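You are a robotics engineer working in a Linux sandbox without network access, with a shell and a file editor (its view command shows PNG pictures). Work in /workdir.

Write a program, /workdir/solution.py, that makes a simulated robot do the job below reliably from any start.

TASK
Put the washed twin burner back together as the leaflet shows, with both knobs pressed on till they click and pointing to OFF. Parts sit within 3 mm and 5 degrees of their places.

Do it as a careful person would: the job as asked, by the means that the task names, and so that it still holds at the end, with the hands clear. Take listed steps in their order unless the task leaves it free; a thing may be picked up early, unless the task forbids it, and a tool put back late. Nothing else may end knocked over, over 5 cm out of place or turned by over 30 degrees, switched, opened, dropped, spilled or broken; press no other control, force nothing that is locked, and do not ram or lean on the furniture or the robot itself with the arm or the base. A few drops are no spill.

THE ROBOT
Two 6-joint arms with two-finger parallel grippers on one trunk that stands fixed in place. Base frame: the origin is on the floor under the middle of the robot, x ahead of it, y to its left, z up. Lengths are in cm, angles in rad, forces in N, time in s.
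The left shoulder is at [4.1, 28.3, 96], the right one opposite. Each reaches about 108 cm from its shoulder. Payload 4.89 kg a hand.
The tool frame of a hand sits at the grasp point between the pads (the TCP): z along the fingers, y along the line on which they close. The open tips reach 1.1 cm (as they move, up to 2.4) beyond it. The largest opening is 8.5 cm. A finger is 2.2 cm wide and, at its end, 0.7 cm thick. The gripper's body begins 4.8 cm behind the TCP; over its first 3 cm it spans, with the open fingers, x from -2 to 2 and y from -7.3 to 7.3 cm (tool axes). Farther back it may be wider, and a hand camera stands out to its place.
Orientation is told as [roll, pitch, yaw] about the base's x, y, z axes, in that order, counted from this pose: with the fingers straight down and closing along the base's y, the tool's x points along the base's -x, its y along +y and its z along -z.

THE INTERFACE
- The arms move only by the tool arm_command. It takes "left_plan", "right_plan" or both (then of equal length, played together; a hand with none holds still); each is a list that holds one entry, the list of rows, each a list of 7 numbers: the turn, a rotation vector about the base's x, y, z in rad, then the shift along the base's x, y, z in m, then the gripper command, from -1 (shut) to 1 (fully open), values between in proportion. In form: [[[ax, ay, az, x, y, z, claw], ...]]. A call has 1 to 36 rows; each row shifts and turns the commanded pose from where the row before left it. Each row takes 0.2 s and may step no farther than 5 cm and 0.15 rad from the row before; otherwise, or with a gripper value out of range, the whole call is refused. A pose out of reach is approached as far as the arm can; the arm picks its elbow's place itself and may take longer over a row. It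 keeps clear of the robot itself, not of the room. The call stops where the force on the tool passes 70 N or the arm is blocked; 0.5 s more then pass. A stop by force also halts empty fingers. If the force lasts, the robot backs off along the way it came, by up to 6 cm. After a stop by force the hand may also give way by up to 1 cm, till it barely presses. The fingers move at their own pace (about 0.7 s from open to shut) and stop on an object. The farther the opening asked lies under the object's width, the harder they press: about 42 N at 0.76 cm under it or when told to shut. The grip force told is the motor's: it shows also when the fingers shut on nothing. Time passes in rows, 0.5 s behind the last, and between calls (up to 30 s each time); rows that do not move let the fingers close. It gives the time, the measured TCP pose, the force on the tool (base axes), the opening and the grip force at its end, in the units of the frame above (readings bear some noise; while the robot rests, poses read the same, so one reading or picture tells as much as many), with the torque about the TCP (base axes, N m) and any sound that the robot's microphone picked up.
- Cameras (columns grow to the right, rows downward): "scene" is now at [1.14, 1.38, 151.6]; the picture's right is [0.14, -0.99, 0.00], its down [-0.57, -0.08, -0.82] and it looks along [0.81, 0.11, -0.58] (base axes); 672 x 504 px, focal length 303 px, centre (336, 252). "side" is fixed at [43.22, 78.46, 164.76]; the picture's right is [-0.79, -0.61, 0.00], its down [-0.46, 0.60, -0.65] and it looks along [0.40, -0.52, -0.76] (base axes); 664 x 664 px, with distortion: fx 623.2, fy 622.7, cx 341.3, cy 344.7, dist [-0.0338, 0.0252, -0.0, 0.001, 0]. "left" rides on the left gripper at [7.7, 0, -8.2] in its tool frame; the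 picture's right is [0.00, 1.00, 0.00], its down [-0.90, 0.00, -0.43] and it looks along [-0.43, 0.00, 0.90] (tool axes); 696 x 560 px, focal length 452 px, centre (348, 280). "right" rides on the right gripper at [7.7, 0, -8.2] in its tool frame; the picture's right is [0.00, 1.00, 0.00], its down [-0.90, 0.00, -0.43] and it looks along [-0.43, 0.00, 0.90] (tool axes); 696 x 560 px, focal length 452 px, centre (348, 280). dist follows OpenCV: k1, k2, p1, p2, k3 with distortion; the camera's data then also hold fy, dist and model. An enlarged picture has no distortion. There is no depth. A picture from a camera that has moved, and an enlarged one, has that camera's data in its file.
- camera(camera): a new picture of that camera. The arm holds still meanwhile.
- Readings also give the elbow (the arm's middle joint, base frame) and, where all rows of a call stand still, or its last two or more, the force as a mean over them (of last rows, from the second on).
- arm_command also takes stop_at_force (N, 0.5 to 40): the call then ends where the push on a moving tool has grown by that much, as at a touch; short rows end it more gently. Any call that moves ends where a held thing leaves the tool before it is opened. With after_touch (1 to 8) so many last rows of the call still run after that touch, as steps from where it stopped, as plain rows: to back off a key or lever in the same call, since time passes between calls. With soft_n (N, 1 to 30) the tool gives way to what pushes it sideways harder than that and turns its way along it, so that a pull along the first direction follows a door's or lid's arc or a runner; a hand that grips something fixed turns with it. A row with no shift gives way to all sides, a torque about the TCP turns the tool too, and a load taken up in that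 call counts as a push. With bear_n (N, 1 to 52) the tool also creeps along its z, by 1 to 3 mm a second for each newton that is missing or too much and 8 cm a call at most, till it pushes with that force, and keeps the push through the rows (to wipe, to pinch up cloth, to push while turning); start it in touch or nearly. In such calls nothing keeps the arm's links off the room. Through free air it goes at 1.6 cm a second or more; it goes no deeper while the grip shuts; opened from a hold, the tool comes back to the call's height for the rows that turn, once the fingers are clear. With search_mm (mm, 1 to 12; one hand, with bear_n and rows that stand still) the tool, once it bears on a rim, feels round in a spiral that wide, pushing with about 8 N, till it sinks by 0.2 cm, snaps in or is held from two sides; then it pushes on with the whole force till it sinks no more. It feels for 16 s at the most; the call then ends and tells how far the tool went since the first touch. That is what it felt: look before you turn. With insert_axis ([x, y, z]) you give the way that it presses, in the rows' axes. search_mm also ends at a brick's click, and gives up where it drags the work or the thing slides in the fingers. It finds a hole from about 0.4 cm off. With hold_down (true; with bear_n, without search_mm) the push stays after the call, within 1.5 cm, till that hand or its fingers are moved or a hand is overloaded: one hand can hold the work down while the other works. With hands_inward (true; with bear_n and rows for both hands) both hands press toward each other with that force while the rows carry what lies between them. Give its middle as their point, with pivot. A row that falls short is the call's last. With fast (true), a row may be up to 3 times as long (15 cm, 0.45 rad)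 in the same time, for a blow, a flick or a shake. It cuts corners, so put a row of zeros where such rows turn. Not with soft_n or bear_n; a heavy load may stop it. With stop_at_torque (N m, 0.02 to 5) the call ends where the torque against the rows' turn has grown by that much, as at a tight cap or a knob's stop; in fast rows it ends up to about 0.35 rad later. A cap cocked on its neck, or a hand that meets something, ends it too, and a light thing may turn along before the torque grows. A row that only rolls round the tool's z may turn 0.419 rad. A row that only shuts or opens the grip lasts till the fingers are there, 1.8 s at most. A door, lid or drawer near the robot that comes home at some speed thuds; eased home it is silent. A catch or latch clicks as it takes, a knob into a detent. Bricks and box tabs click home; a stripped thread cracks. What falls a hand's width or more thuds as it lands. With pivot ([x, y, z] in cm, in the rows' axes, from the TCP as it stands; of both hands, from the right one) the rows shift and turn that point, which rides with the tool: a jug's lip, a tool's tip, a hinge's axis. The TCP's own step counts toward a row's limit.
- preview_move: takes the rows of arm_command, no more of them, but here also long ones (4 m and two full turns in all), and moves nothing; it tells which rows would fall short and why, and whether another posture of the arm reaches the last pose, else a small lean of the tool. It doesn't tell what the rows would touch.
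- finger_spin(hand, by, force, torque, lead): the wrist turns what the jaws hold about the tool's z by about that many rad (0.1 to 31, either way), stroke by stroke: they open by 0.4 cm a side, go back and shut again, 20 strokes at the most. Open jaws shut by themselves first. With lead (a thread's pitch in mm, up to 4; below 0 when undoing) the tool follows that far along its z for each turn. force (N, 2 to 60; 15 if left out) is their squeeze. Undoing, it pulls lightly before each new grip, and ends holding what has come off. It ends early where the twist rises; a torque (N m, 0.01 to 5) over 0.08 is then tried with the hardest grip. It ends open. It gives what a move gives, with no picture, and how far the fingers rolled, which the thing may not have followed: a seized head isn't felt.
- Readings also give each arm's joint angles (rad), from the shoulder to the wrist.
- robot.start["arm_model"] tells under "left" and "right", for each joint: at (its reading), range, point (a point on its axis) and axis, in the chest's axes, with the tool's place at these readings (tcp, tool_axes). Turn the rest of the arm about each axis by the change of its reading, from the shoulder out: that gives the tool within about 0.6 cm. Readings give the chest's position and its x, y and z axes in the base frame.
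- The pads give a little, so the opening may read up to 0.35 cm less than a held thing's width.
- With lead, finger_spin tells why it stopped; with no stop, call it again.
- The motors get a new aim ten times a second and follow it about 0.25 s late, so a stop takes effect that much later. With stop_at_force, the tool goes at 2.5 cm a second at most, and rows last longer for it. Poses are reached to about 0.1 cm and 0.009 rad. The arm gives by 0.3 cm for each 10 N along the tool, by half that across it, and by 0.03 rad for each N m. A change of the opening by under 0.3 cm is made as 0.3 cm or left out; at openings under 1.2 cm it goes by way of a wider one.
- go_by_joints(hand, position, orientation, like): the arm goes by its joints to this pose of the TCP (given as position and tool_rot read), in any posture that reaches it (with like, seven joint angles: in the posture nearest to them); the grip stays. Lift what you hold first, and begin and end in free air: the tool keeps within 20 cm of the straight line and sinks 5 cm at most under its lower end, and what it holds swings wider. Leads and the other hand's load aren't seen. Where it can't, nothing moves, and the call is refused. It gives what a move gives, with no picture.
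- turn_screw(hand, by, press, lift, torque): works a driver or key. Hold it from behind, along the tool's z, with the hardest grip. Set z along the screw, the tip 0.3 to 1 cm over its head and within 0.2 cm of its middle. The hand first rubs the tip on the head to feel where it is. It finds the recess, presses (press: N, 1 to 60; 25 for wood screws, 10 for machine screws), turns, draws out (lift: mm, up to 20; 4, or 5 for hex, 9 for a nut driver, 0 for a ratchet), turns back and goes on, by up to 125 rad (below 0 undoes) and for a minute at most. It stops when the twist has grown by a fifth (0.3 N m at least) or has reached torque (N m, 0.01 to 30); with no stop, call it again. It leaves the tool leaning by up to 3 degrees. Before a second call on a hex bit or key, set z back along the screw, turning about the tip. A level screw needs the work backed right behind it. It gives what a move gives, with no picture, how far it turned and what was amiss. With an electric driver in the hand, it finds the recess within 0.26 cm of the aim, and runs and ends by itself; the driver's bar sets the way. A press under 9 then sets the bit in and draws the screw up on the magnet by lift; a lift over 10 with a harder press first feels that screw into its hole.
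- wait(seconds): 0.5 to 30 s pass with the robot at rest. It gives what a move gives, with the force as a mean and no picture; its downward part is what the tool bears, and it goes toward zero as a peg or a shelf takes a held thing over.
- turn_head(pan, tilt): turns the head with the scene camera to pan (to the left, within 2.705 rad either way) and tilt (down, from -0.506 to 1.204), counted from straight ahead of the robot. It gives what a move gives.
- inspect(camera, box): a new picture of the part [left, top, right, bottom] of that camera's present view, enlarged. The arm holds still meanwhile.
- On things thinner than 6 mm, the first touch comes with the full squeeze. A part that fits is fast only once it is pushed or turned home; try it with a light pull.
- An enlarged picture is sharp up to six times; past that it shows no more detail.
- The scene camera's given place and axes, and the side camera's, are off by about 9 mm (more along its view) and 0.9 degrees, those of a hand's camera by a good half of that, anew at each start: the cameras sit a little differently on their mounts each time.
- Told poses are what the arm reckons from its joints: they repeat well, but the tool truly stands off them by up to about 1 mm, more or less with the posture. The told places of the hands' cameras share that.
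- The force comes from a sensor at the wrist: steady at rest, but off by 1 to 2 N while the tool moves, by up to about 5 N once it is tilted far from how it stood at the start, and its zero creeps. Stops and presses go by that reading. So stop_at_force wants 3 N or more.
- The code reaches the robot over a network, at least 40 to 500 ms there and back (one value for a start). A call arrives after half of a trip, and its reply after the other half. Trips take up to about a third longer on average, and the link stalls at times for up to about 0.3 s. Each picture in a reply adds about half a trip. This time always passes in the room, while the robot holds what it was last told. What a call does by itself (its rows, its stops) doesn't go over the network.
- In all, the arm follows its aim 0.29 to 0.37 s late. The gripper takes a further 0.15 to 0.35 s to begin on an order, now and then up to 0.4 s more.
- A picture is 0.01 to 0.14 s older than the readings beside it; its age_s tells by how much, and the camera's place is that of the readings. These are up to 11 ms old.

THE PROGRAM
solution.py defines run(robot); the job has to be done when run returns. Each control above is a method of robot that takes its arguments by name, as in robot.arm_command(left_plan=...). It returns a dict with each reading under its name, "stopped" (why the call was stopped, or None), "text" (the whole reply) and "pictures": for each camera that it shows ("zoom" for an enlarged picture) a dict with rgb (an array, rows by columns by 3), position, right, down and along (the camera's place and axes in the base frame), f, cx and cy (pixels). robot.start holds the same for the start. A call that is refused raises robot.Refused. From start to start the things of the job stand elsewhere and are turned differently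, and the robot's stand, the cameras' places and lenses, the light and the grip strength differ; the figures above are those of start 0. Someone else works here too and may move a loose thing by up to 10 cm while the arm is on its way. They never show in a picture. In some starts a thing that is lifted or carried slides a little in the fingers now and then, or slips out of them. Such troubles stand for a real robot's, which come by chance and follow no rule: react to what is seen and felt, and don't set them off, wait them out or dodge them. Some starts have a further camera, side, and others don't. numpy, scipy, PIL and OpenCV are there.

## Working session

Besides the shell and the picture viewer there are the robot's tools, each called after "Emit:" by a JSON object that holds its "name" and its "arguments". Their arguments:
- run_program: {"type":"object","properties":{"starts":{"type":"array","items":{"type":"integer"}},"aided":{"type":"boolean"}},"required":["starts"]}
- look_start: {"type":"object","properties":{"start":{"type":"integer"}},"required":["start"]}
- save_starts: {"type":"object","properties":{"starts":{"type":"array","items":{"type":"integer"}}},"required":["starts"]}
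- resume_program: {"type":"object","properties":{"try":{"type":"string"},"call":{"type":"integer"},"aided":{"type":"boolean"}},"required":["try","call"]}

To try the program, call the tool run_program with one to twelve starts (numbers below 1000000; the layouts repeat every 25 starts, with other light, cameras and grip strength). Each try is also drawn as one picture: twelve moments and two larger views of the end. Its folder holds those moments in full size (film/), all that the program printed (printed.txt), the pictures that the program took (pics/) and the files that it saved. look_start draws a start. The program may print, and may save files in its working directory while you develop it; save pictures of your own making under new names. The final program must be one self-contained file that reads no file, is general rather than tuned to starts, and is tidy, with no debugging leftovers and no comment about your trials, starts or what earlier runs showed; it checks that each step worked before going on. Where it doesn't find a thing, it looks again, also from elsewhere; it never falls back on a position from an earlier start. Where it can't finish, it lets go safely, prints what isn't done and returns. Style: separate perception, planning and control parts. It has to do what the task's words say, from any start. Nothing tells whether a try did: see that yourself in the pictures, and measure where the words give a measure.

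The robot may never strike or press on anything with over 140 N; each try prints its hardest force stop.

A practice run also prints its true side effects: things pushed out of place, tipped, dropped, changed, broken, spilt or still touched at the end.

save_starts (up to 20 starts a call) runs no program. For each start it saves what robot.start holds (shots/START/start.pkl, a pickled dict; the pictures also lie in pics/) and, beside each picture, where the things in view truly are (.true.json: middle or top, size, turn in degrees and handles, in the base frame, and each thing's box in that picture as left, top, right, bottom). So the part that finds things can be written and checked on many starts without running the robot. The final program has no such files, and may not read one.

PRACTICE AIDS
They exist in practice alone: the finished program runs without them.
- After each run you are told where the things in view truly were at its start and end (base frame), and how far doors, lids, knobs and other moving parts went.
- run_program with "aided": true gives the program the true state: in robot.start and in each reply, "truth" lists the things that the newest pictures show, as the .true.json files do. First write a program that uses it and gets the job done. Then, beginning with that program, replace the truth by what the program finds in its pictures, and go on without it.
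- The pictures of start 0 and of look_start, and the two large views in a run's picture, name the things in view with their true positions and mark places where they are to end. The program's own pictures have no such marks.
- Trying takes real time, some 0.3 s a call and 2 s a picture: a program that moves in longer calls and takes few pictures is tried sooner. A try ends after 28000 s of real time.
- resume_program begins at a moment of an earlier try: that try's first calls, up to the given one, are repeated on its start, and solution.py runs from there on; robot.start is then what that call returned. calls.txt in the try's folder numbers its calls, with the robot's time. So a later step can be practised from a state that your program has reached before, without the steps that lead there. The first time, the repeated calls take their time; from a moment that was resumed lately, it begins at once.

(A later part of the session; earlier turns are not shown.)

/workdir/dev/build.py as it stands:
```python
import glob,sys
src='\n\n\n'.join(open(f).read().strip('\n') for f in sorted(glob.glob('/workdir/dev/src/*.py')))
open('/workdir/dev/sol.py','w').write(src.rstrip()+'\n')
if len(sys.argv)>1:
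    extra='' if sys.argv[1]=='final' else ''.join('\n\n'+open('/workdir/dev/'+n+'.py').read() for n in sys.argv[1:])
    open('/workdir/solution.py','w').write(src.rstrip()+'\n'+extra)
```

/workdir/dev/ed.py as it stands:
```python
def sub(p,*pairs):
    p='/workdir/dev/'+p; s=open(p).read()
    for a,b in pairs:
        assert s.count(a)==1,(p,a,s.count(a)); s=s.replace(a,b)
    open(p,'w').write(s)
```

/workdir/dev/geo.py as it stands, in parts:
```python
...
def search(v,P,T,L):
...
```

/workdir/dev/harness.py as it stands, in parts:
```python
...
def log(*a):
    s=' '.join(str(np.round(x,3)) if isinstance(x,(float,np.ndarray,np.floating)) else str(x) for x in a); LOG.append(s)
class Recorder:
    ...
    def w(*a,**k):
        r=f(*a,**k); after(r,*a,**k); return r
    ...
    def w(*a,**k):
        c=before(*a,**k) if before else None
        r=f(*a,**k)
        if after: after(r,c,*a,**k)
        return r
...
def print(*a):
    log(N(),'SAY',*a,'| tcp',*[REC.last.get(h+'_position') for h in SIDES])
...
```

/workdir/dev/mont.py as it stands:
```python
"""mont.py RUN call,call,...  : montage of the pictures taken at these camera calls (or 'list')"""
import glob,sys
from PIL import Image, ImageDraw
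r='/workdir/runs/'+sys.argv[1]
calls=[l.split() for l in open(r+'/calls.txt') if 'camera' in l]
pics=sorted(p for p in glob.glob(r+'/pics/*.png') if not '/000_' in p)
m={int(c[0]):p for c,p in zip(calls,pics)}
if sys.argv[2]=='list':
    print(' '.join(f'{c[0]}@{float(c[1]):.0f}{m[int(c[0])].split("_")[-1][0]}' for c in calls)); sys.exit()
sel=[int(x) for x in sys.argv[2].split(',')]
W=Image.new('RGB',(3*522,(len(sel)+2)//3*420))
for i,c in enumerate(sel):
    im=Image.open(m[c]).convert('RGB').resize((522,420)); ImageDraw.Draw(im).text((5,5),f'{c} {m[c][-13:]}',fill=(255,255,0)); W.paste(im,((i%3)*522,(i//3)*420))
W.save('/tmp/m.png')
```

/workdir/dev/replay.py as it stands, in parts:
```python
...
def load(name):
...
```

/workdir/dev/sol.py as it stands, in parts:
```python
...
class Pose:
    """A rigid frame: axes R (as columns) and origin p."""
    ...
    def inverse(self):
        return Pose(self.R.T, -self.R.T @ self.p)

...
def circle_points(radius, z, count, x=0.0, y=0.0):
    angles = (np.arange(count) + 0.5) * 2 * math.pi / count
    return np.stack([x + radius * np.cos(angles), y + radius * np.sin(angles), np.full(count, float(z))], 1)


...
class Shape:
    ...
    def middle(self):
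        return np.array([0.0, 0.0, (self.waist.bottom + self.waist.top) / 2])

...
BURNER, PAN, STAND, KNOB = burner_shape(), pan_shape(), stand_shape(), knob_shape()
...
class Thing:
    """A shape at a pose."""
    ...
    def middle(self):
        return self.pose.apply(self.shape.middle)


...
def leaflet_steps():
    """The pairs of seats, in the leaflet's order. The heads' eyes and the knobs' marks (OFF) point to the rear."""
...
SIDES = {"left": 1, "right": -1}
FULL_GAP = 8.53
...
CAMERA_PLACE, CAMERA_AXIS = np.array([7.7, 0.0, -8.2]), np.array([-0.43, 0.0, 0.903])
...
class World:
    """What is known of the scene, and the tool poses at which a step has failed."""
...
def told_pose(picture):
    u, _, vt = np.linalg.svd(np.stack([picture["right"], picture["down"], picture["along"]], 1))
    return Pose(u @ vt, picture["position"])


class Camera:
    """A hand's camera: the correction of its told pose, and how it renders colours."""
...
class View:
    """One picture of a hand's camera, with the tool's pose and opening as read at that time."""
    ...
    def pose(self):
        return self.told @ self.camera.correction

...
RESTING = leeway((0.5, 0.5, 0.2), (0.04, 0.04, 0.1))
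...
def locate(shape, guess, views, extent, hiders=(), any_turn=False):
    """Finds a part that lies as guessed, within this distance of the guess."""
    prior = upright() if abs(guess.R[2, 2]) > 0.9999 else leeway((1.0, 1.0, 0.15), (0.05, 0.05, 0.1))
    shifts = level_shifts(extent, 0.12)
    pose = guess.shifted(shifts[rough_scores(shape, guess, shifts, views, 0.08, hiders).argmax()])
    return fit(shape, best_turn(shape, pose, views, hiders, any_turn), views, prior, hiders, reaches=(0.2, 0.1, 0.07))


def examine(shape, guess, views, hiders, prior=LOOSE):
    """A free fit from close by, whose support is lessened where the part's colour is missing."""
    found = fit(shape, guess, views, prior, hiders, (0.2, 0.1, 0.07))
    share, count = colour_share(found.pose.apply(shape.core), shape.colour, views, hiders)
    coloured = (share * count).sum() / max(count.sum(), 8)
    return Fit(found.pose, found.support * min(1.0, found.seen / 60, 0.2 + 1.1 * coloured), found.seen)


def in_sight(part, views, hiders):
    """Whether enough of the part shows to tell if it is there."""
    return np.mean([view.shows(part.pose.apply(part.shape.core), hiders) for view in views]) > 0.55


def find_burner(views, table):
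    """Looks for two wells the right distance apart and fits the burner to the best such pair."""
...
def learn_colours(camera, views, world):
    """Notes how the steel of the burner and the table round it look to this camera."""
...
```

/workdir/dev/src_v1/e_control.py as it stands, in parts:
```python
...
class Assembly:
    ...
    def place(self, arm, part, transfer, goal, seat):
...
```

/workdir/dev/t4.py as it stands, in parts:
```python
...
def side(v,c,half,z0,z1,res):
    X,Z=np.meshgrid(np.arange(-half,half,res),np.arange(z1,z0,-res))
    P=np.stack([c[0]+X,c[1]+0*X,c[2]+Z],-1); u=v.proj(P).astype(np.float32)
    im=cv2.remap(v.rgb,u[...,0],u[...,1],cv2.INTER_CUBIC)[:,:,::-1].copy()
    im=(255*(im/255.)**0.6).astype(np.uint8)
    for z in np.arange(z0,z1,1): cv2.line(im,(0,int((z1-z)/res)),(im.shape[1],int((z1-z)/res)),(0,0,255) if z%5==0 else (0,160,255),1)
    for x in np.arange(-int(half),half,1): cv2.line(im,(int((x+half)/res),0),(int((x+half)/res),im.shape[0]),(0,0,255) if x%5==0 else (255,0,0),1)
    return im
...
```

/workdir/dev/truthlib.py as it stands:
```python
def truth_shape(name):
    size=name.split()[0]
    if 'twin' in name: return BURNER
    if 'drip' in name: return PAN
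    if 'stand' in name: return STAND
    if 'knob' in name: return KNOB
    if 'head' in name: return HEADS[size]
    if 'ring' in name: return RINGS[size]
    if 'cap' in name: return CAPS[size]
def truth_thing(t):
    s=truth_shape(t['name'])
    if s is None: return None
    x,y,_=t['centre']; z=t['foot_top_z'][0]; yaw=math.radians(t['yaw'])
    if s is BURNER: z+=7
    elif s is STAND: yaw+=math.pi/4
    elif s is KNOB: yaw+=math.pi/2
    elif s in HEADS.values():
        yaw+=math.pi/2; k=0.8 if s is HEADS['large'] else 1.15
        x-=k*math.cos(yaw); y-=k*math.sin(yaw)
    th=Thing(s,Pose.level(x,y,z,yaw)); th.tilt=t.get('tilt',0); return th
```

View /tmp/ma.png

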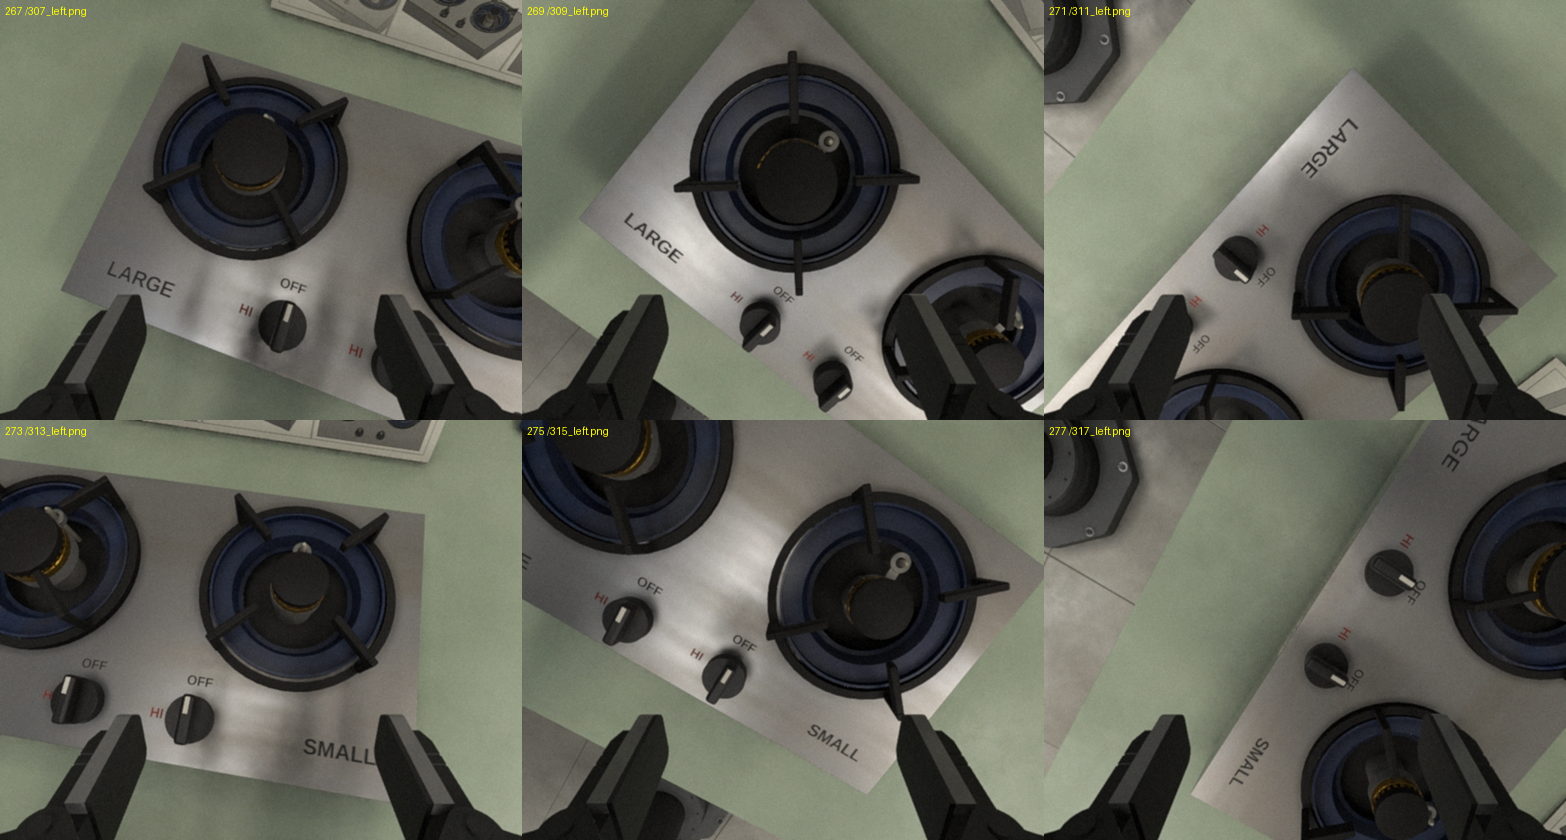

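View /tmp/mb.png

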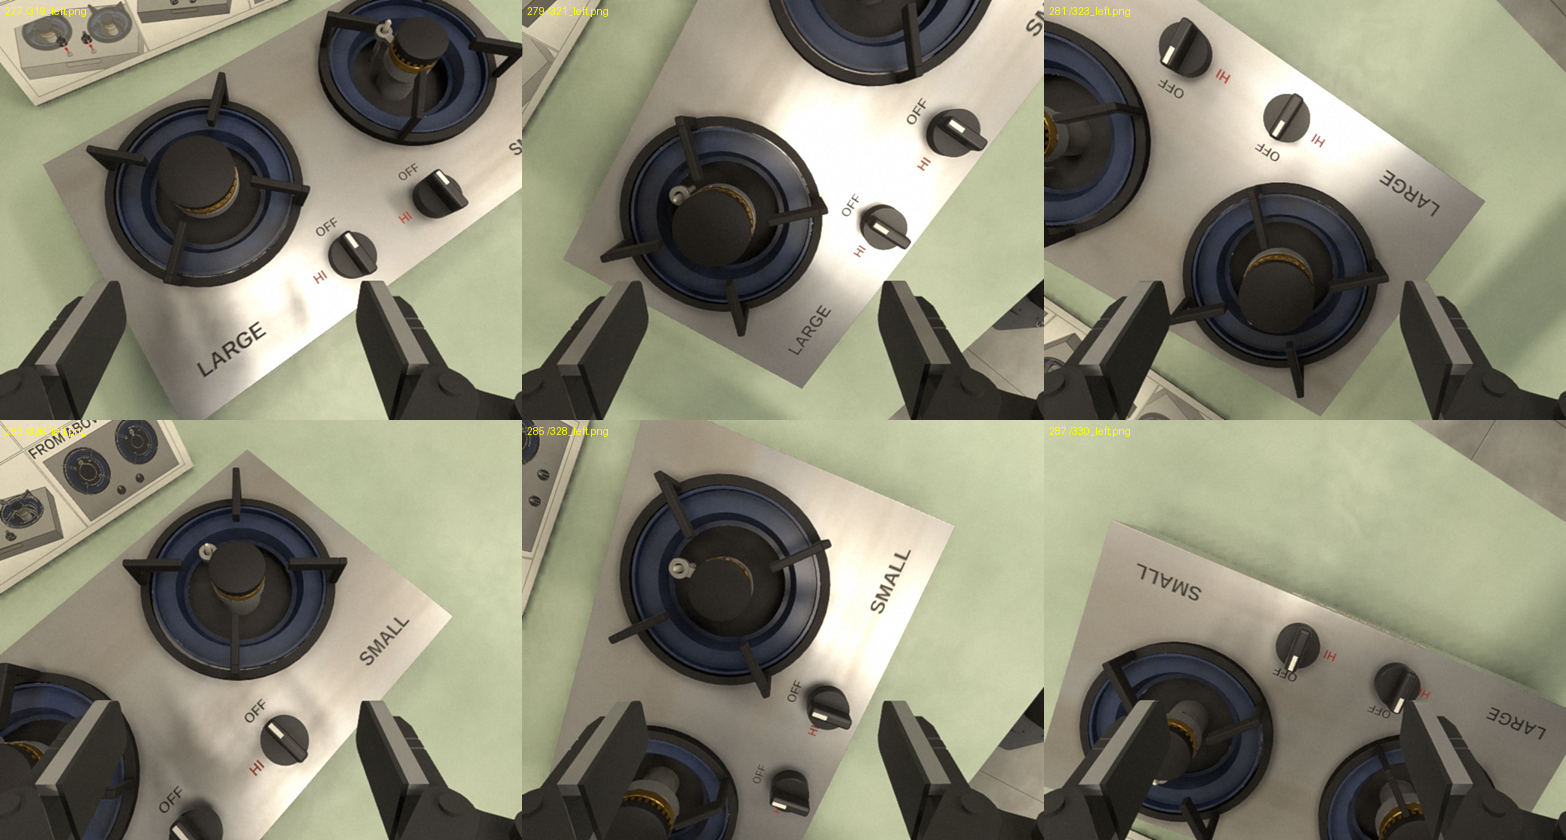

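Emit:
{"name": "run_program", "arguments": {"starts": [1011,1014], "aided": true}}

```text
start 1011: the program ran to its end; ended at 602 s after 274 calls; force stops 0; side effects: none; picture: runs/021_start1011/film.png
truly, at the start (base frame, cm): twin burner middle [92.2, 13.3, 78.7], turned -91.0 degrees; drip pan middle [76.4, 49.9, 75.0], turned -92.0 degrees; large burner head middle [72.1, 34.5, 75.4], turned -175.0 degrees; large flame ring middle [74.3, 8.3, 74.6], turned -88.0 degrees; large burner cap middle [90.6, 41.2, 74.7], turned -98.0 degrees; round pan stand middle [105.8, 59.2, 76.4], turned 125.0 degrees; drip pan middle [76.1, -21.1, 75.0], turned -81.0 degrees; small burner head middle [71.6, -0.8, 75.4], turned -106.0 degrees; small flame ring middle [68.7, 20.0, 74.6], turned -95.0 degrees; small burner cap middle [89.2, -13.1, 74.7], turned -87.0 degrees; round pan stand middle [104.6, -19.3, 76.4], turned -3.0 degrees; burner knob middle [70.4, 26.3, 75.4], turned -98.0 degrees; burner knob middle [74.9, 20.1, 75.4], turned 167.0 degrees
truly, at the end (base frame, cm): twin burner middle [92.2, 13.3, 78.7], turned -91.0 degrees; drip pan middle [95.0, 24.5, 80.8], turned -83.0 degrees; large burner head middle [95.9, 24.5, 82.0], turned -91.0 degrees; large flame ring middle [95.1, 24.6, 83.4], turned 170.0 degrees; large burner cap middle [95.1, 24.5, 84.2], turned -70.0 degrees; round pan stand middle [95.1, 24.4, 83.4], turned 179.0 degrees; drip pan middle [94.9, 2.1, 80.8], turned -48.0 degrees; small burner head middle [96.0, 2.1, 82.0], turned -90.0 degrees; small flame ring middle [94.8, 2.1, 83.4], turned 164.0 degrees; small burner cap middle [94.7, 2.0, 84.2], turned -140.0 degrees; round pan stand middle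 [94.7, 2.1, 83.4], turned 0.0 degrees; burner knob middle [83.4, 17.9, 82.7], turned -90.0 degrees; burner knob middle [83.3, 8.9, 82.7], turned -90.0 degrees
#273 SAY The burner is assembled. | tcp [80.64, 9.64, 98.49] [52.13, -50.04, 110.01]
calls 274 real 418 cpu 47

start 1014: the program ran to its end; ended at 599 s after 182 calls; force stops 0; side effects: none; picture: runs/021_start1014/film.png
truly, at the start (base frame, cm): twin burner middle [90.6, 15.0, 78.7], turned -83.0 degrees; drip pan middle [75.0, 63.4, 75.0], turned 89.0 degrees; large burner head middle [67.6, 32.4, 75.4], turned -147.0 degrees; large flame ring middle [65.6, 10.5, 74.6], turned -92.0 degrees; large burner cap middle [86.0, 47.0, 74.7], turned -96.0 degrees; round pan stand middle [101.0, 52.0, 76.4], turned 174.0 degrees; drip pan middle [74.8, -33.0, 75.0], turned 157.0 degrees; small burner head middle [70.0, -7.9, 75.4], turned 77.0 degrees; small flame ring middle [67.0, 22.2, 74.6], turned -48.0 degrees; small burner cap middle [79.5, -18.2, 74.7], turned 154.0 degrees; round pan stand middle [102.1, -25.0, 76.4], turned 101.0 degrees; burner knob middle [65.3, 44.3, 75.4], turned 32.0 degrees; burner knob middle [66.0, 1.6, 75.4], turned -55.0 degrees
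truly, at the end (base frame, cm): twin burner middle [90.6, 15.0, 78.7], turned -83.0 degrees; drip pan middle [91.8, 26.5, 80.8], turned 61.0 degrees; large burner head middle [92.6, 26.6, 82.0], turned -83.0 degrees; large flame ring middle [65.6, 10.5, 74.6], turned -92.0 degrees; large burner cap middle [86.0, 47.0, 74.7], turned -96.0 degrees; round pan stand middle [101.0, 52.0, 76.4], turned 174.0 degrees; drip pan middle [94.6, 4.3, 80.8], turned -180.0 degrees; small burner head middle [78.4, -6.6, 75.4], turned 175.0 degrees; small flame ring middle [67.0, 22.2, 74.6], turned -48.0 degrees; small burner cap middle [79.5, -18.2, 74.7], turned 154.0 degrees; round pan stand middle [102.1, -25.0, 76.4], turned 101.0 degrees; burner knob middle [65.3, 44.3, 75.4], turned 32.0 degrees; burner knob middle [66.0, 1.6, 75.4], turned -55.0 degrees
#181 SAY Stopped: the small burner head cannot be taken. Not done: small burner head, large flame ring, small 
calls 182 real 477 cpu 186
```

```bash
cd /workdir && python3 - <<'EOF'
import glob,re,collections,numpy as np
d=collections.defaultdict(list)
for f in sorted(glob.glob('runs/01[5678]_start*/log.txt')):
    for l in open(f):
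        m=re.search(r'review (.+?) merit ([\d.]+) (\d+)',l)
        if m: d[m[1]].append((float(m[2]),int(m[3]),f.split('/')[1]))
for k,v in d.items():
    s=np.array([x[0] for x in v]); print(k,len(v),np.percentile(s,[0,5,25,50,100]).round(2),sorted(v)[:4])
EOF
grep -h "review\|SAY\|search\|holds" runs/021_start1011/log.txt | sed -n '24,75p' | cut -c1-170
```

```text
small burner cap 33 [0.56 0.69 0.84 0.87 0.97] [(0.56, 240, '017_start60'), (0.64, 235, '016_start31'), (0.73, 245, '017_start51'), (0.74, 172, '018_start80')]
knob 97 [0.54 0.77 0.87 0.9  0.97] [(0.54, 662, '018_start94'), (0.61, 645, '018_start90'), (0.64, 669, '017_start63'), (0.68, 671, '016_start41')]
pan stand 48 [0.83 0.86 0.9  0.91 0.96] [(0.83, 880, '017_start60'), (0.86, 724, '016_start49'), (0.86, 754, '018_start80'), (0.86, 763, '018_start80')]
large burner cap 26 [0.69 0.74 0.87 0.91 0.97] [(0.69, 275, '018_start80'), (0.74, 303, '017_start51'), (0.74, 309, '017_start60'), (0.76, 292, '018_start83')]
drip pan 51 [0.88 0.91 0.94 0.96 0.98] [(0.88, 552, '018_start79'), (0.88, 657, '018_start62'), (0.91, 536, '016_start34'), (0.91, 561, '018_start79')]
small burner head 3 [0.9  0.9  0.9  0.91 0.94] [(0.9, 548, '017_start70'), (0.91, 435, '017_start62'), (0.94, 473, '016_start49')]
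small flame ring 5 [0.9  0.91 0.96 0.97 0.99] [(0.9, 422, '018_start79'), (0.96, 535, '017_start62'), (0.97, 352, '017_start70'), (0.98, 529, '018_start79')]
large flame ring 2 [0.97 0.97 0.97 0.97 0.97] [(0.97, 654, '017_start62'), (0.97, 679, '017_start70')]
   #261 holds True [-0.018 -0.036 -0.151] lean 0.2 yaw 0.6 err [-0.04  0.01 -0.18] yaw -0.0 tilt 0
   #267 review knob merit 0.81 682 err [-0.05 -0.02 -0.02] yaw 0.2 tilt 0
   #267 holds True [ 0.004 -0.017  0.003] lean 0.7 yaw 0.9 err [-0.05 -0.02 -0.02] yaw 0.2 tilt 0
   #267 review pan stand merit 0.82 741 err [-0.07 -0.   -0.07] yaw 0.2 tilt 0
   #267 holds True [ 0.053 -0.04  -0.036] lean 0.3 yaw -0.1 err [-0.07 -0.   -0.07] yaw 0.2 tilt 0
   #267 review large burner cap merit 0.82 276 err [-0.08  0.03  0.01] tilt 0
   #267 holds True [-0.065  0.     0.039] lean 0.5 yaw  err [-0.08  0.03  0.01] tilt 0
   #267 review drip pan merit 0.96 877 err [-0.04  0.02 -0.01] tilt 0
   #267 holds True [-0.06  -0.057 -0.009] lean 0.2 yaw  err [-0.04  0.02 -0.01] tilt 0
   #273 review knob merit 0.89 689 err [-0.05  0.04 -0.03] yaw 0.1 tilt 0
   #273 holds True [ 0.007  0.041 -0.009] lean 0.5 yaw 0.8 err [-0.05  0.04 -0.03] yaw 0.1 tilt 0
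   #273 review knob merit 0.82 688 err [-0.06  0.   -0.  ] yaw -0.3 tilt 0
   #273 holds True [0.    0.005 0.023] lean 0.9 yaw 0.4 err [-0.06  0.   -0.  ] yaw -0.3 tilt 0
   #273 review pan stand merit 0.82 582 err [-0.   -0.01 -0.05] yaw -0.4 tilt 0
   #273 holds True [-0.059 -0.027 -0.012] lean 0.1 yaw 0.3 err [-0.   -0.01 -0.05] yaw -0.4 tilt 0
   #273 review small burner cap merit 0.8 193 err [-0.03 -0.   -0.01] tilt 0
   #273 holds True [ 0.066 -0.094  0.026] lean 1.5 yaw  err [-0.03 -0.   -0.01] tilt 0
   #273 review drip pan merit 0.89 778 err [-0.09 -0.03  0.01] tilt 0
   #273 holds True [-0.012  0.054  0.012] lean 0.5 yaw  err [-0.09 -0.03  0.01] tilt 0
#273 SAY The burner is assembled. | tcp [80.64, 9.64, 98.49] [52.13, -50.04, 110.01]
```

```bash
cd /workdir && grep -n "" runs/021_start1014/log.txt | sed -n '14,200p' | cut -c1-200 | grep -v "settle\|seat d" | tail -62; cd dev; python3 mont.py 021_start1014 list
```

```text
18:   #41 down left 0.05 F [0.3, 0.7, -0.2]  
19:   #42 locate drip pan d [-0.026 -0.011  0.026] sup 0.79 146 err [ 0.06 -0.09 -0.03] tilt 0
20:   #45 load d [-0.077  0.155  0.23  -0.033 -0.004 -0.   ] sup 0.84 148 gap 0.4 err [-0.   -0.11  0.35] tilt 2
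22:   #47 load d [ 0.005  0.013  0.072 -0.007  0.     0.   ] sup 0.83 147 gap 0.4 err [ 0.03 -0.12  0.11] tilt 1
24:   #51 down left 0.04 F [-0.2, 0.7, -1.4]  
25:   #54 holds True [-0.038 -0.023  0.025] lean 0.1 yaw  err [-0.05 -0.1  -0.02] tilt 0
26:#54 PICK drip pan right tilt 0.0 0.0 D,q [ 5.952e+01 -2.000e-02] [ 5.615e+01 -1.000e-02] cost 5.8 RELAY at [ 74.8 -33.   74. ]
27:   #57 locate drip pan d [ 0.01  -0.052 -0.012] sup 0.97 298 err [-0.02 -0.03  0.14] tilt 0
28:   #59 down left -0.0 F [0.0, 0.4, 0.0]  
29:   #60 locate drip pan d [0.089 0.029 0.001] sup 0.57 168 err [0.06 0.   0.14] tilt 0
30:   #63 down left 0.05 F [0.1, 0.2, 1.7]  
31:   #71 search drip pan merit 1.0 1141 mid [ 70.79 -29.75  75.26] lean 0 cpu 1 [([91.8, 26.5, 80.8], 61.0, 0), ([70.8, -29.8, 75.0], 160.0, 0)]
32:   #71 review small burner cap merit 0.97 236 err [ 0.06  0.11 -0.01] tilt 0
33:   #71 review small burner head merit 0.95 419 err [-0.09  0.16  0.01] yaw 0.2 tilt 0
34:#71 PICK drip pan left tilt 0.0 -0.0 D,q [78.6   1.41] [78.99  1.34] cost 0.9  at [ 70.8 -29.7  74. ]
35:   #75 locate drip pan d [ 0.005 -0.124 -0.003] sup 0.95 306 err [-0.01 -0.07 -0.08] tilt 0
36:   #77 down left 0.09 F [-1.3, -0.1, 0.8]  
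37:   #78 locate drip pan d [0.054 0.033 0.001] sup 0.56 147 err [ 0.05 -0.04 -0.08] tilt 0
38:   #81 load d [ 0.175  0.145  0.347 -0.044 -0.006  0.   ] sup 0.69 158 gap 0.32 err [-0.01 -0.06  0.37] tilt 3
40:   #83 load d [ 0.03   0.024 -0.018 -0.004  0.003 -0.   ] sup 0.69 157 gap 0.32 err [-0.06 -0.12 -0.  ] tilt 1
42:   #85 down left -0.01 F [-0.6, 1.1, -2.0]  
43:   #88 holds True [-0.03   0.008  0.028] lean 0.0 yaw  err [-0.01 -0.13 -0.03] tilt 0
44:#88 PICK large burner head left tilt 0.45 0.45 D,q [41.3   2.33] [68.67 -2.62] cost 0.2  at [67.2 33.1 74. ]
45:   #90 locate large burner head d [ 0.014 -0.075  0.031] sup 0.98 241 err [ 0.02 -0.06 -0.05] yaw -0.5 tilt 0
46:   #92 down left -0.05 F [-0.6, 1.0, -0.9]  
47:   #93 locate large burner head d [0.01 0.   0.04] sup 0.96 233 err [ 0.03 -0.06 -0.01] yaw -0.5 tilt 0
48:   #95 stopped in row 15 (left hand): the held thing left the tool; the commanded pose is now the measured one []
49:#95 SAY Looking again: the large burner head slipped out of the fingers. | tcp [69.29, 31.97, 83.55] [51.99, -49.94, 109.97]
50:   #103 search large burner head merit 0.94 743 mid [68.44 32.01 75.61] lean 0 cpu 13 [([68.7, 31.3, 75.4], -163.0, 0)]
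51:   #103 review small flame ring merit 0.84 534 err [-0.01 -0.05  0.03] tilt 0
52:   #103 review large flame ring merit 0.99 549 err [-0.01 -0.06  0.02] tilt 0
53:#103 PICK large burner head left tilt 0.45 0.45 D,q [44.53  2.03] [68.67 -2.62] cost 0.2  at [68.4 32.  74. ]
54:   #105 locate large burner head d [ 0.01  -0.018  0.032] sup 0.97 241 err [-0.01 -0.07 -0.05] yaw -0.5 tilt 0
55:   #107 down left -0.02 F [-0.2, 0.9, -1.4]  
56:   #108 locate large burner head d [ 0.001 -0.035  0.048] sup 0.94 234 err [-0.01 -0.11  0.  ] yaw -0.5 tilt 0
57:   #112 load d [-0.084 -0.065 -0.021  0.005 -0.002 -0.001] sup 0.91 216 gap 5.8 err [ 0.02 -0.06  0.01] yaw -0.3 tilt 1
59:   #114 load d [ 0.028  0.024 -0.022  0.006 -0.003 -0.001] sup 0.97 214 gap 5.8 err [ 0.09 -0.13  0.01] yaw 0.4 tilt 0
61:   #120 down left 0.08 F [-0.8, 0.8, 1.9]  
62:   #123 holds True [-0.028 -0.023  0.12 ] lean 0.1 yaw 0.2 err [-0.01 -0.15  0.06] yaw 0.4 tilt 0
63:#123 PICK small burner head right tilt 0.6 0.6 D,q [73.67 -0.5 ] [78.41  2.76] cost 1.3  at [71.  -8.1 74. ]
64:   #126 locate small burner head d [ 0.945  0.122 -0.   ] sup 0.05 168 err [1.67 6.15 0.15] yaw 0.4 tilt 0
65:#126 SAY Looking again: the small burner head is not where it was. | tcp [52.02, 49.91, 109.93] [71.55, -8.35, 83.1]
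66:   #134 search small burner head merit 0.94 533 mid [ 70.38 -14.15  75.61] lean 0 cpu 10 [([69.2, -13.8, 75.4], 75.0, 0)]
67:   #134 review knob merit 0.97 689 err [-0.07  0.05  0.06] yaw 0.2 tilt 0
68:   #134 review small burner cap merit 0.98 226 err [ 0.08 -0.05  0.1 ] tilt 0
69:   #134 review large flame ring merit 0.97 618 err [-0.05  0.11  0.07] tilt 0
70:#134 PICK small burner head right tilt 0.6 0.6 D,q [75.38  0.15] [77.05 -2.66] cost 1.0  at [ 70.4 -14.1  74. ]
71:   #136 locate small burner head d [0.01  0.065 0.016] sup 0.96 168 err [0.07 0.02 0.17] yaw -0.3 tilt 0
72:   #138 down left 0.04 F [-1.3, 0.0, 0.4]  
73:   #139 locate small burner head d [ 0.031 -0.042  0.034] sup 0.98 166 err [ 0.11 -0.03  0.2 ] yaw -0.4 tilt 0
74:   #141 stopped in row 15 (right hand): the held thing left the tool; the commanded pose is now the measured one []
75:#141 SAY Looking again: the small burner head slipped out of the fingers. | tcp [52.01, 49.91, 109.93] [75.58, -10.56, 83.44]
76:   #149 search small burner head merit 0.82 652 mid [78.3  -7.67 75.26] lean 180 cpu 43 [([78.4, -6.6, 75.4], 175.0, 180)]
77:   #149 review knob merit 0.93 681 err [-0.1   0.06  0.03] yaw 0.1 tilt 0
78:   #149 review small burner cap merit 0.97 246 err [ 0.08 -0.06  0.05] tilt 0
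79:   #149 review large flame ring merit 0.98 352 err [-0.11  0.12  0.05] tilt 0
80:   #175 search small burner head merit 0.82 845 mid [78.25 -7.67 75.26] lean 180 cpu 28 [([78.4, -6.6, 75.4], 175.0, 180)]
81:   #181 search small burner head merit 0.76 644 mid [78.29 -7.68 75.26] lean 180 cpu 46 [([78.4, -6.6, 75.4], 175.0, 180)]
82:   #181 review knob merit 0.94 589 err [-0.12  0.03  0.05] yaw 0.0 tilt 0
83:   #181 review small burner cap merit 0.97 223 err [ 0.06 -0.07  0.08] tilt 0
84:#181 SAY Stopped: the small burner head cannot be taken. Not done: small burner head, large flame ring, small flame ring, large burner cap, small burner cap, pan stand, pan stand, knob, knob. | tcp
85:calls 182 real 477 cpu 186
3@6l 5@8l 7@12l 9@16l 11@19l 13@26l 15@30l 17@35l 19@40l 22@48r 24@52r 26@56r 28@58r 30@66r 32@70r 34@74r 36@80r 39@121l 42@127l 45@138l 47@141l 54@153l 57@165r 60@172r 67@193r 69@197r 71@201r 75@218l 78@225l 81@235l 83@239l 88@248l 90@253l 93@260l 99@276l 101@280l 103@284l 105@303l 108@310l 112@325l 114@328l 123@345l 126@360r 130@370r 132@374r 134@378r 136@394r 139@401r 145@418r 147@422r 149@427r 152@466l 154@472l 156@476l 158@481l 160@485l 162@489l 165@499r 167@505r 169@509r 171@514r 173@518r 175@521r 177@555r 179@559r 181@564r
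```

```bash
cd /workdir/dev; python3 mont.py 021_start1014 145,147,149,177,179,181; cat t40.py; cat same.py
```

```text
# random landings of a slipped part: does the planner find a way?
from plan_test import *
from multiprocessing import Pool
np.set_printoptions(precision=1,suppress=True)
def trial(a):
    n,k=a; rng=np.random.default_rng(1000*n+k+SEED); w=layout(n); steps=leaflet_steps(); seats=[s for st in steps for s in st]
    if len(w.parts)<12: return None
    upto=int(rng.choice([0,1,2,3,4,5,6,7,8,9,10,11],p=np.array([1,1,2,2,2,2,2,2,1,1,2,2])/20))
    for s in seats[:upto]:
        g=w.burner.pose@s.place; p=min([p for p in w.parts if p.shape is s.shape and all(q.part is not p for q in seats)],key=lambda p:np.linalg.norm(p.pose.p-g.p)); p.pose=g; s.part=p
    seat=seats[upto]; goal=w.burner.pose@seat.place; shape=seat.shape
    part=min([p for p in w.parts if p.shape is shape and all(q.part is not p for q in seats)],key=lambda p:np.linalg.norm(p.pose.p-goal.p))
    H=w.heights(part); kind=rng.choice(['up','down','edge','side'],p=[.5,.3,.1,.1]) if shape.small else 'up'
    if kind=='side' and shape is not KNOB: kind='up'
    if kind in('down','edge') and shape is KNOB: kind='side'
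    for _ in range(500):
        R=about_z(rng.uniform(0,6.28))@{'up':UPRIGHT,'down':UPSIDE_DOWN,'edge':rotation([math.pi/2,0,0])@about_z(-0.5 if shape in HEADS.values() else 0),'side':rotation([math.radians(131),0,0])}[kind]
        t=rng.uniform(0,1)**2; xy=part.pose.p[:2]*(1-t)+goal.p[:2]*t+rng.normal(0,4,2)
        pose=Pose(R,(*xy,0)); pts=pose.apply(shape.skin); h=H[TABLE_GRID.cells(pts)]
        if h.max()-h.min()<0.1 and w.tabletop[TABLE_GRID.cells(pts)].all() and w.clutter[TABLE_GRID.cells(pts)].max()==0 and h.max()>73.9 and (h.max()<74.1 or abs(h.max()-81)<0.1): break
    else: return None
    part.pose=pose.raised(h.max()-pts[:,2].min()); moves=0; where='table' if h.max()<75 else 'plate'
    while moves<4:
        tr=plan_transfer(w,part,goal)
        if tr: 
            lean=(tr.place@tr.grasp.tool.inverse()).lean
            if tr.direct or lean<1.2: return (kind,where,'ok' if not moves else 'cleared',n,k,shape.name)
            part.pose=tr.place@tr.grasp.tool.inverse(); moves+=1; continue
        c=plan_clearing(w,[part],seats)
        if not c: break
        c[0].pose=c[1].place@c[1].grasp.tool.inverse(); moves+=1
    return (kind,where,'FAIL',n,k,shape.name,w.burner.pose.local(part.middle),moves,round(w.burner.pose.yaw,1))
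SEED=int(sys.argv[2]) if len(sys.argv)>2 else 0
if __name__=='__main__':
    import collections
    R=[r for r in Pool(2).map(trial,[(n,k) for n in range(25) for k in range(int(sys.argv[1]))],1) if r]
    print(sorted(collections.Counter(tuple(map(str,r[:3])) for r in R).items()))
    for r in R:
        if r[2]=='FAIL': print(*r[:2],*r[3:])
# replays a recorded run against the present source and compares the commands
import sys,pickle,numpy as np,types,replay
def check(name):
    _,robot=replay.load(name); calls=pickle.load(open('/workdir/runs/'+name+'/rec.pkl','rb'))[1]
    m=types.ModuleType('m'); sys.modules['m']=m; exec(compile(open('/workdir/dev/sol.py').read(),'sol','exec'),m.__dict__)
    worst=[0.0]
    class R:
        start=robot.start; Refused=robot.Refused
        def __getattr__(s,fn):
            def call(**kw):
                old=calls[robot.n][1]; assert old.keys()==kw.keys(),(robot.n,old.keys(),kw.keys())
                for k in kw:
                    if k.endswith('plan'): worst[0]=max(worst[0],np.abs(np.array(kw[k])-np.array(old[k])).max())
                return getattr(robot,fn)(**kw)
            return call
    try: m.run(R())
    except Exception as e: return name,'diverged',robot.n,repr(e)[:200]
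    return name,robot.n,len(calls),worst[0]
if __name__=='__main__':
    from multiprocessing import Pool
    for r in Pool(2,maxtasksperchild=1).map(check,sys.argv[1:],1): print(r)
```

View /tmp/m.png

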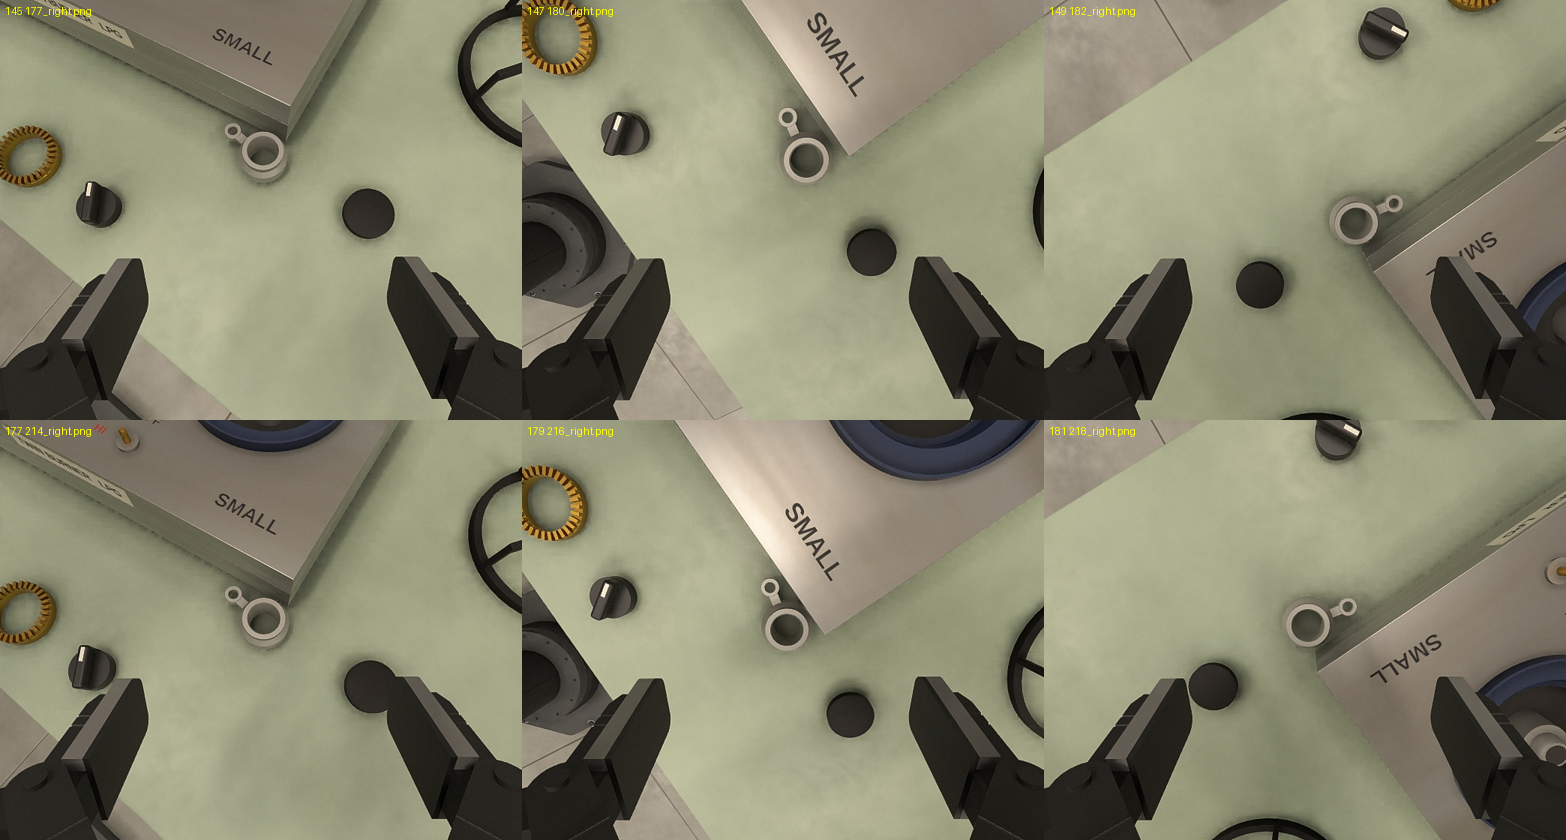

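```bash
cd /workdir/dev; cat > offl.py <<'EOF'
# rebuilds views of an unlogged run from its saved pictures
import json,glob,numpy as np,math
from PIL import Image
from sol import *
np.set_printoptions(precision=2,suppress=True)
_M=Pose(np.stack([[0,1,0],[-0.903,0,-0.43],[-0.43,0,0.903]],1),CAMERA_PLACE); u,_,vt=np.linalg.svd(_M.R); _M.R=u@vt
class Run:
    def __init__(s,name):
        r='/workdir/runs/'+name
        calls=[l.split() for l in open(r+'/calls.txt') if 'camera' in l]
        pics=sorted(p for p in glob.glob(r+'/pics/*.png') if not '/000_' in p)
        s.m={int(c[0]):p for c,p in zip(calls,pics)}; s.cam={h:Camera() for h in SIDES}
    def hand(s,c): return s.m[c].split('_')[-1][:-4]
    def view(s,c,gap=FULL_GAP):
        d=json.load(open(s.m[c][:-3]+'json')); d['rgb']=np.array(Image.open(s.m[c]).convert('RGB'))
        return View(d,s.cam[s.hand(c)],told_pose(d)@_M.inverse(),gap)
    def calibrate(s):
        cs=sorted(s.m); b=find_burner([s.view(cs[0])],75.).pose; s.by={}; w=s.world=World(); w.burner=Thing(BURNER,b)
        for h,own in(('left',cs[1:7]),('right',cs[9:15])):
            v=[s.view(c) for c in own]; f=calibrate(s.cam[h],v,b); s.by[h]=f.pose; w.burner.pose=f.pose; w.table=f.pose.p[2]-7; learn_colours(s.cam[h],v,w)
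        return s
EOF
cat > t51.py <<'EOF'
from offl import *
for name,groups in(('020_start1011',([267,269,271],[273,275,277],[279,281,283])),('020_start1014',([277,279,281],[283,285,287],[289,291,293]))):
    R=Run(name).calibrate(); b=R.by['left']; seats=[s for st in leaflet_steps() for s in st]
    things=[Thing(s.shape,b@s.place) for s in seats]
    for g in groups:
        views=[R.view(c) for c in g]
        for s,t in zip(seats,things):
            others=[o for o in things if o is not t]+[Thing(BURNER,b)]
            if s.shape in(PAN,STAND) and in_sight(t,views,others):
                guess=locate(t.shape,t.pose,views,.5,others).pose; f=examine(t.shape,guess,views,others,RESTING); o=t.pose.inverse()@f.pose
                print(name,g,s.shape.name,s.place.p[0],'sup %.2f'%f.support,f.seen,'offset',o.p,'|%.2f|'%np.linalg.norm(o.p[:2]),'lean %.3f'%o.lean)
EOF
python3 t51.py
```

```text
020_start1011 [267, 269, 271] drip pan -11.2 sup 0.95 883 offset [-0.04 -0.03 -0.01] |0.05| lean 0.003
020_start1011 [267, 269, 271] pan stand -11.2 sup 0.85 736 offset [-0.06 -0.01 -0.01] |0.06| lean 0.005
020_start1011 [273, 275, 277] drip pan 11.2 sup 0.87 785 offset [-0.01  0.15  0.01] |0.15| lean 0.007
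020_start1011 [273, 275, 277] pan stand 11.2 sup 0.85 595 offset [ 0.   -0.01 -0.02] |0.01| lean 0.002
020_start1011 [279, 281, 283] drip pan -11.2 sup 0.19 936 offset [-0.03 -0.03 -0.03] |0.04| lean 0.001
020_start1011 [279, 281, 283] pan stand -11.2 sup 0.81 731 offset [-0.04  0.   -0.06] |0.04| lean 0.005
020_start1014 [277, 279, 281] drip pan -11.2 sup 0.97 893 offset [ 0.06 -0.13  0.03] |0.14| lean 0.001
020_start1014 [277, 279, 281] drip pan 11.2 sup 0.93 506 offset [ 0.01 -0.06  0.02] |0.06| lean 0.002
020_start1014 [277, 279, 281] pan stand -11.2 sup 0.93 770 offset [-0.06 -0.09  0.02] |0.11| lean 0.004
020_start1014 [283, 285, 287] drip pan 11.2 sup 0.97 871 offset [-0.01 -0.06  0.03] |0.06| lean 0.003
020_start1014 [283, 285, 287] pan stand 11.2 sup 0.91 714 offset [-0.1   0.07  0.  ] |0.12| lean 0.003
020_start1014 [289, 291, 293] drip pan -11.2 sup 0.96 961 offset [ 0.04 -0.14  0.04] |0.14| lean 0.008
020_start1014 [289, 291, 293] drip pan 11.2 sup 0.90 605 offset [-0.01 -0.07  0.01] |0.07| lean 0.002
020_start1014 [289, 291, 293] pan stand -11.2 sup 0.91 796 offset [-0.08 -0.09  0.01] |0.12| lean 0.005
020_start1014 [289, 291, 293] pan stand 11.2 sup 0.87 487 offset [-0.08  0.03 -0.  ] |0.09| lean 0.003
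```

```bash
cd /workdir/dev; cp -r src src_v6; cat ed.py; python3 - <<'EOF'
from ed import sub
sub('b','''        """Points inside the widest solid, which show the part's colour from any side."""
        return circle_points(max((self.waist.inner + self.waist.outer) / 2, self.waist.outer - 0.9), self.middle[2], 24)
''','''        """Points near the top of the widest solid, which show the part's colour from any side."""
        radius = max((self.waist.inner + self.waist.outer) / 2, self.waist.outer - 0.9)
        return circle_points(radius, self.middle[2] + 0.3, 24)
''')
EOF
python3 build.py; python3 t51.py | grep "drip pan"; cat plan_test.py | head -40; nproc
```

```text
def sub(p,*pairs):
    p='/workdir/dev/'+p; s=open(p).read()
    for a,b in pairs:
        assert s.count(a)==1,(p,a,s.count(a)); s=s.replace(a,b)
    open(p,'w').write(s)
020_start1011 [267, 269, 271] drip pan -11.2 sup 0.95 883 offset [-0.04 -0.03 -0.01] |0.05| lean 0.003
020_start1011 [273, 275, 277] drip pan 11.2 sup 0.87 785 offset [-0.01  0.15  0.01] |0.15| lean 0.007
020_start1011 [279, 281, 283] drip pan -11.2 sup 0.19 936 offset [-0.03 -0.03 -0.03] |0.04| lean 0.001
020_start1014 [277, 279, 281] drip pan -11.2 sup 0.97 893 offset [ 0.06 -0.13  0.03] |0.14| lean 0.001
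020_start1014 [277, 279, 281] drip pan 11.2 sup 0.93 506 offset [ 0.01 -0.06  0.02] |0.06| lean 0.002
020_start1014 [283, 285, 287] drip pan 11.2 sup 0.97 871 offset [-0.01 -0.06  0.03] |0.06| lean 0.003
020_start1014 [289, 291, 293] drip pan -11.2 sup 0.96 961 offset [ 0.04 -0.14  0.04] |0.14| lean 0.008
020_start1014 [289, 291, 293] drip pan 11.2 sup 0.90 605 offset [-0.01 -0.07  0.01] |0.07| lean 0.002
import sys,json,glob,time; sys.path.insert(0,'/workdir/dev')
t0=time.time()
from sol import *
print('import',time.time()-t0)
exec(open('/workdir/dev/truthlib.py').read())
def layout(n):
    seen=[]
    for k in (n,n+25):
      for f in glob.glob(f'/workdir/shots/{k}/pics/*.true.json') if k==n else []:
        for t in json.load(open(f))['things']:
            if not any(t['name']==u['name'] and t['centre']==u['centre'] for u in seen): seen.append(t)
    w=World(); w.table=74.; th=[x for x in map(truth_thing,seen) if x]
    w.burner=[t for t in th if t.shape is BURNER][0]; w.parts=[t for t in th if t.shape is not BURNER]
    xy=TABLE_GRID.xy; w.tabletop=(xy[...,0]>58)&(xy[...,0]<125)&(xy[...,1]>-48)&(xy[...,1]<78)
    b=w.burner.pose.p; w.clutter=30.*((np.abs(xy[...,1]-b[1])<20)&(xy[...,0]>max(b[0]+22.5,112)))
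    return w
if __name__=='__main__':
  for n in map(int,sys.argv[1:]):
    w=layout(n); out=[]; t0=time.time()
    for step in leaflet_steps():
        for seat in step:
            goal=w.burner.pose@seat.place
            c=[p for p in w.parts if p.shape is seat.shape and not any(s.part is p for s in step)]
            if not c: out.append('--'); continue
            p=min(c,key=lambda p:np.linalg.norm(p.pose.p-goal.p)) if seat is step[1] or len(c)==1 else (max if goal.p[1]>w.burner.pose.p[1] else min)(c,key=lambda p:p.pose.p[1])
            r=plan_transfer(w,p,goal)
            if r is None: out.append('NONE')
            else:
                tr=r;cost=r.cost; tilt=math.acos(-tr.pick.R[2,2])
                out.append(f"{tr.hand[0].upper()}{tilt:.2f}{'' if r.direct else '*'}/{cost:.1f}"[:].replace('0.','.'))
            p.pose=goal; seat.part=p
    print(n,len(w.parts),' '.join(out),f'{time.time()-t0:.0f}s',flush=True)
2Traceback (most recent call last):
  File "<stdin>", line 2, in <module>
  File "/workdir/dev/ed.py", line 2, in sub
    p='/workdir/dev/'+p; s=open(p).read()
                           ~~~~^^^
FileNotFoundError: [Errno 2] No such file or directory: '/workdir/dev/b'
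```

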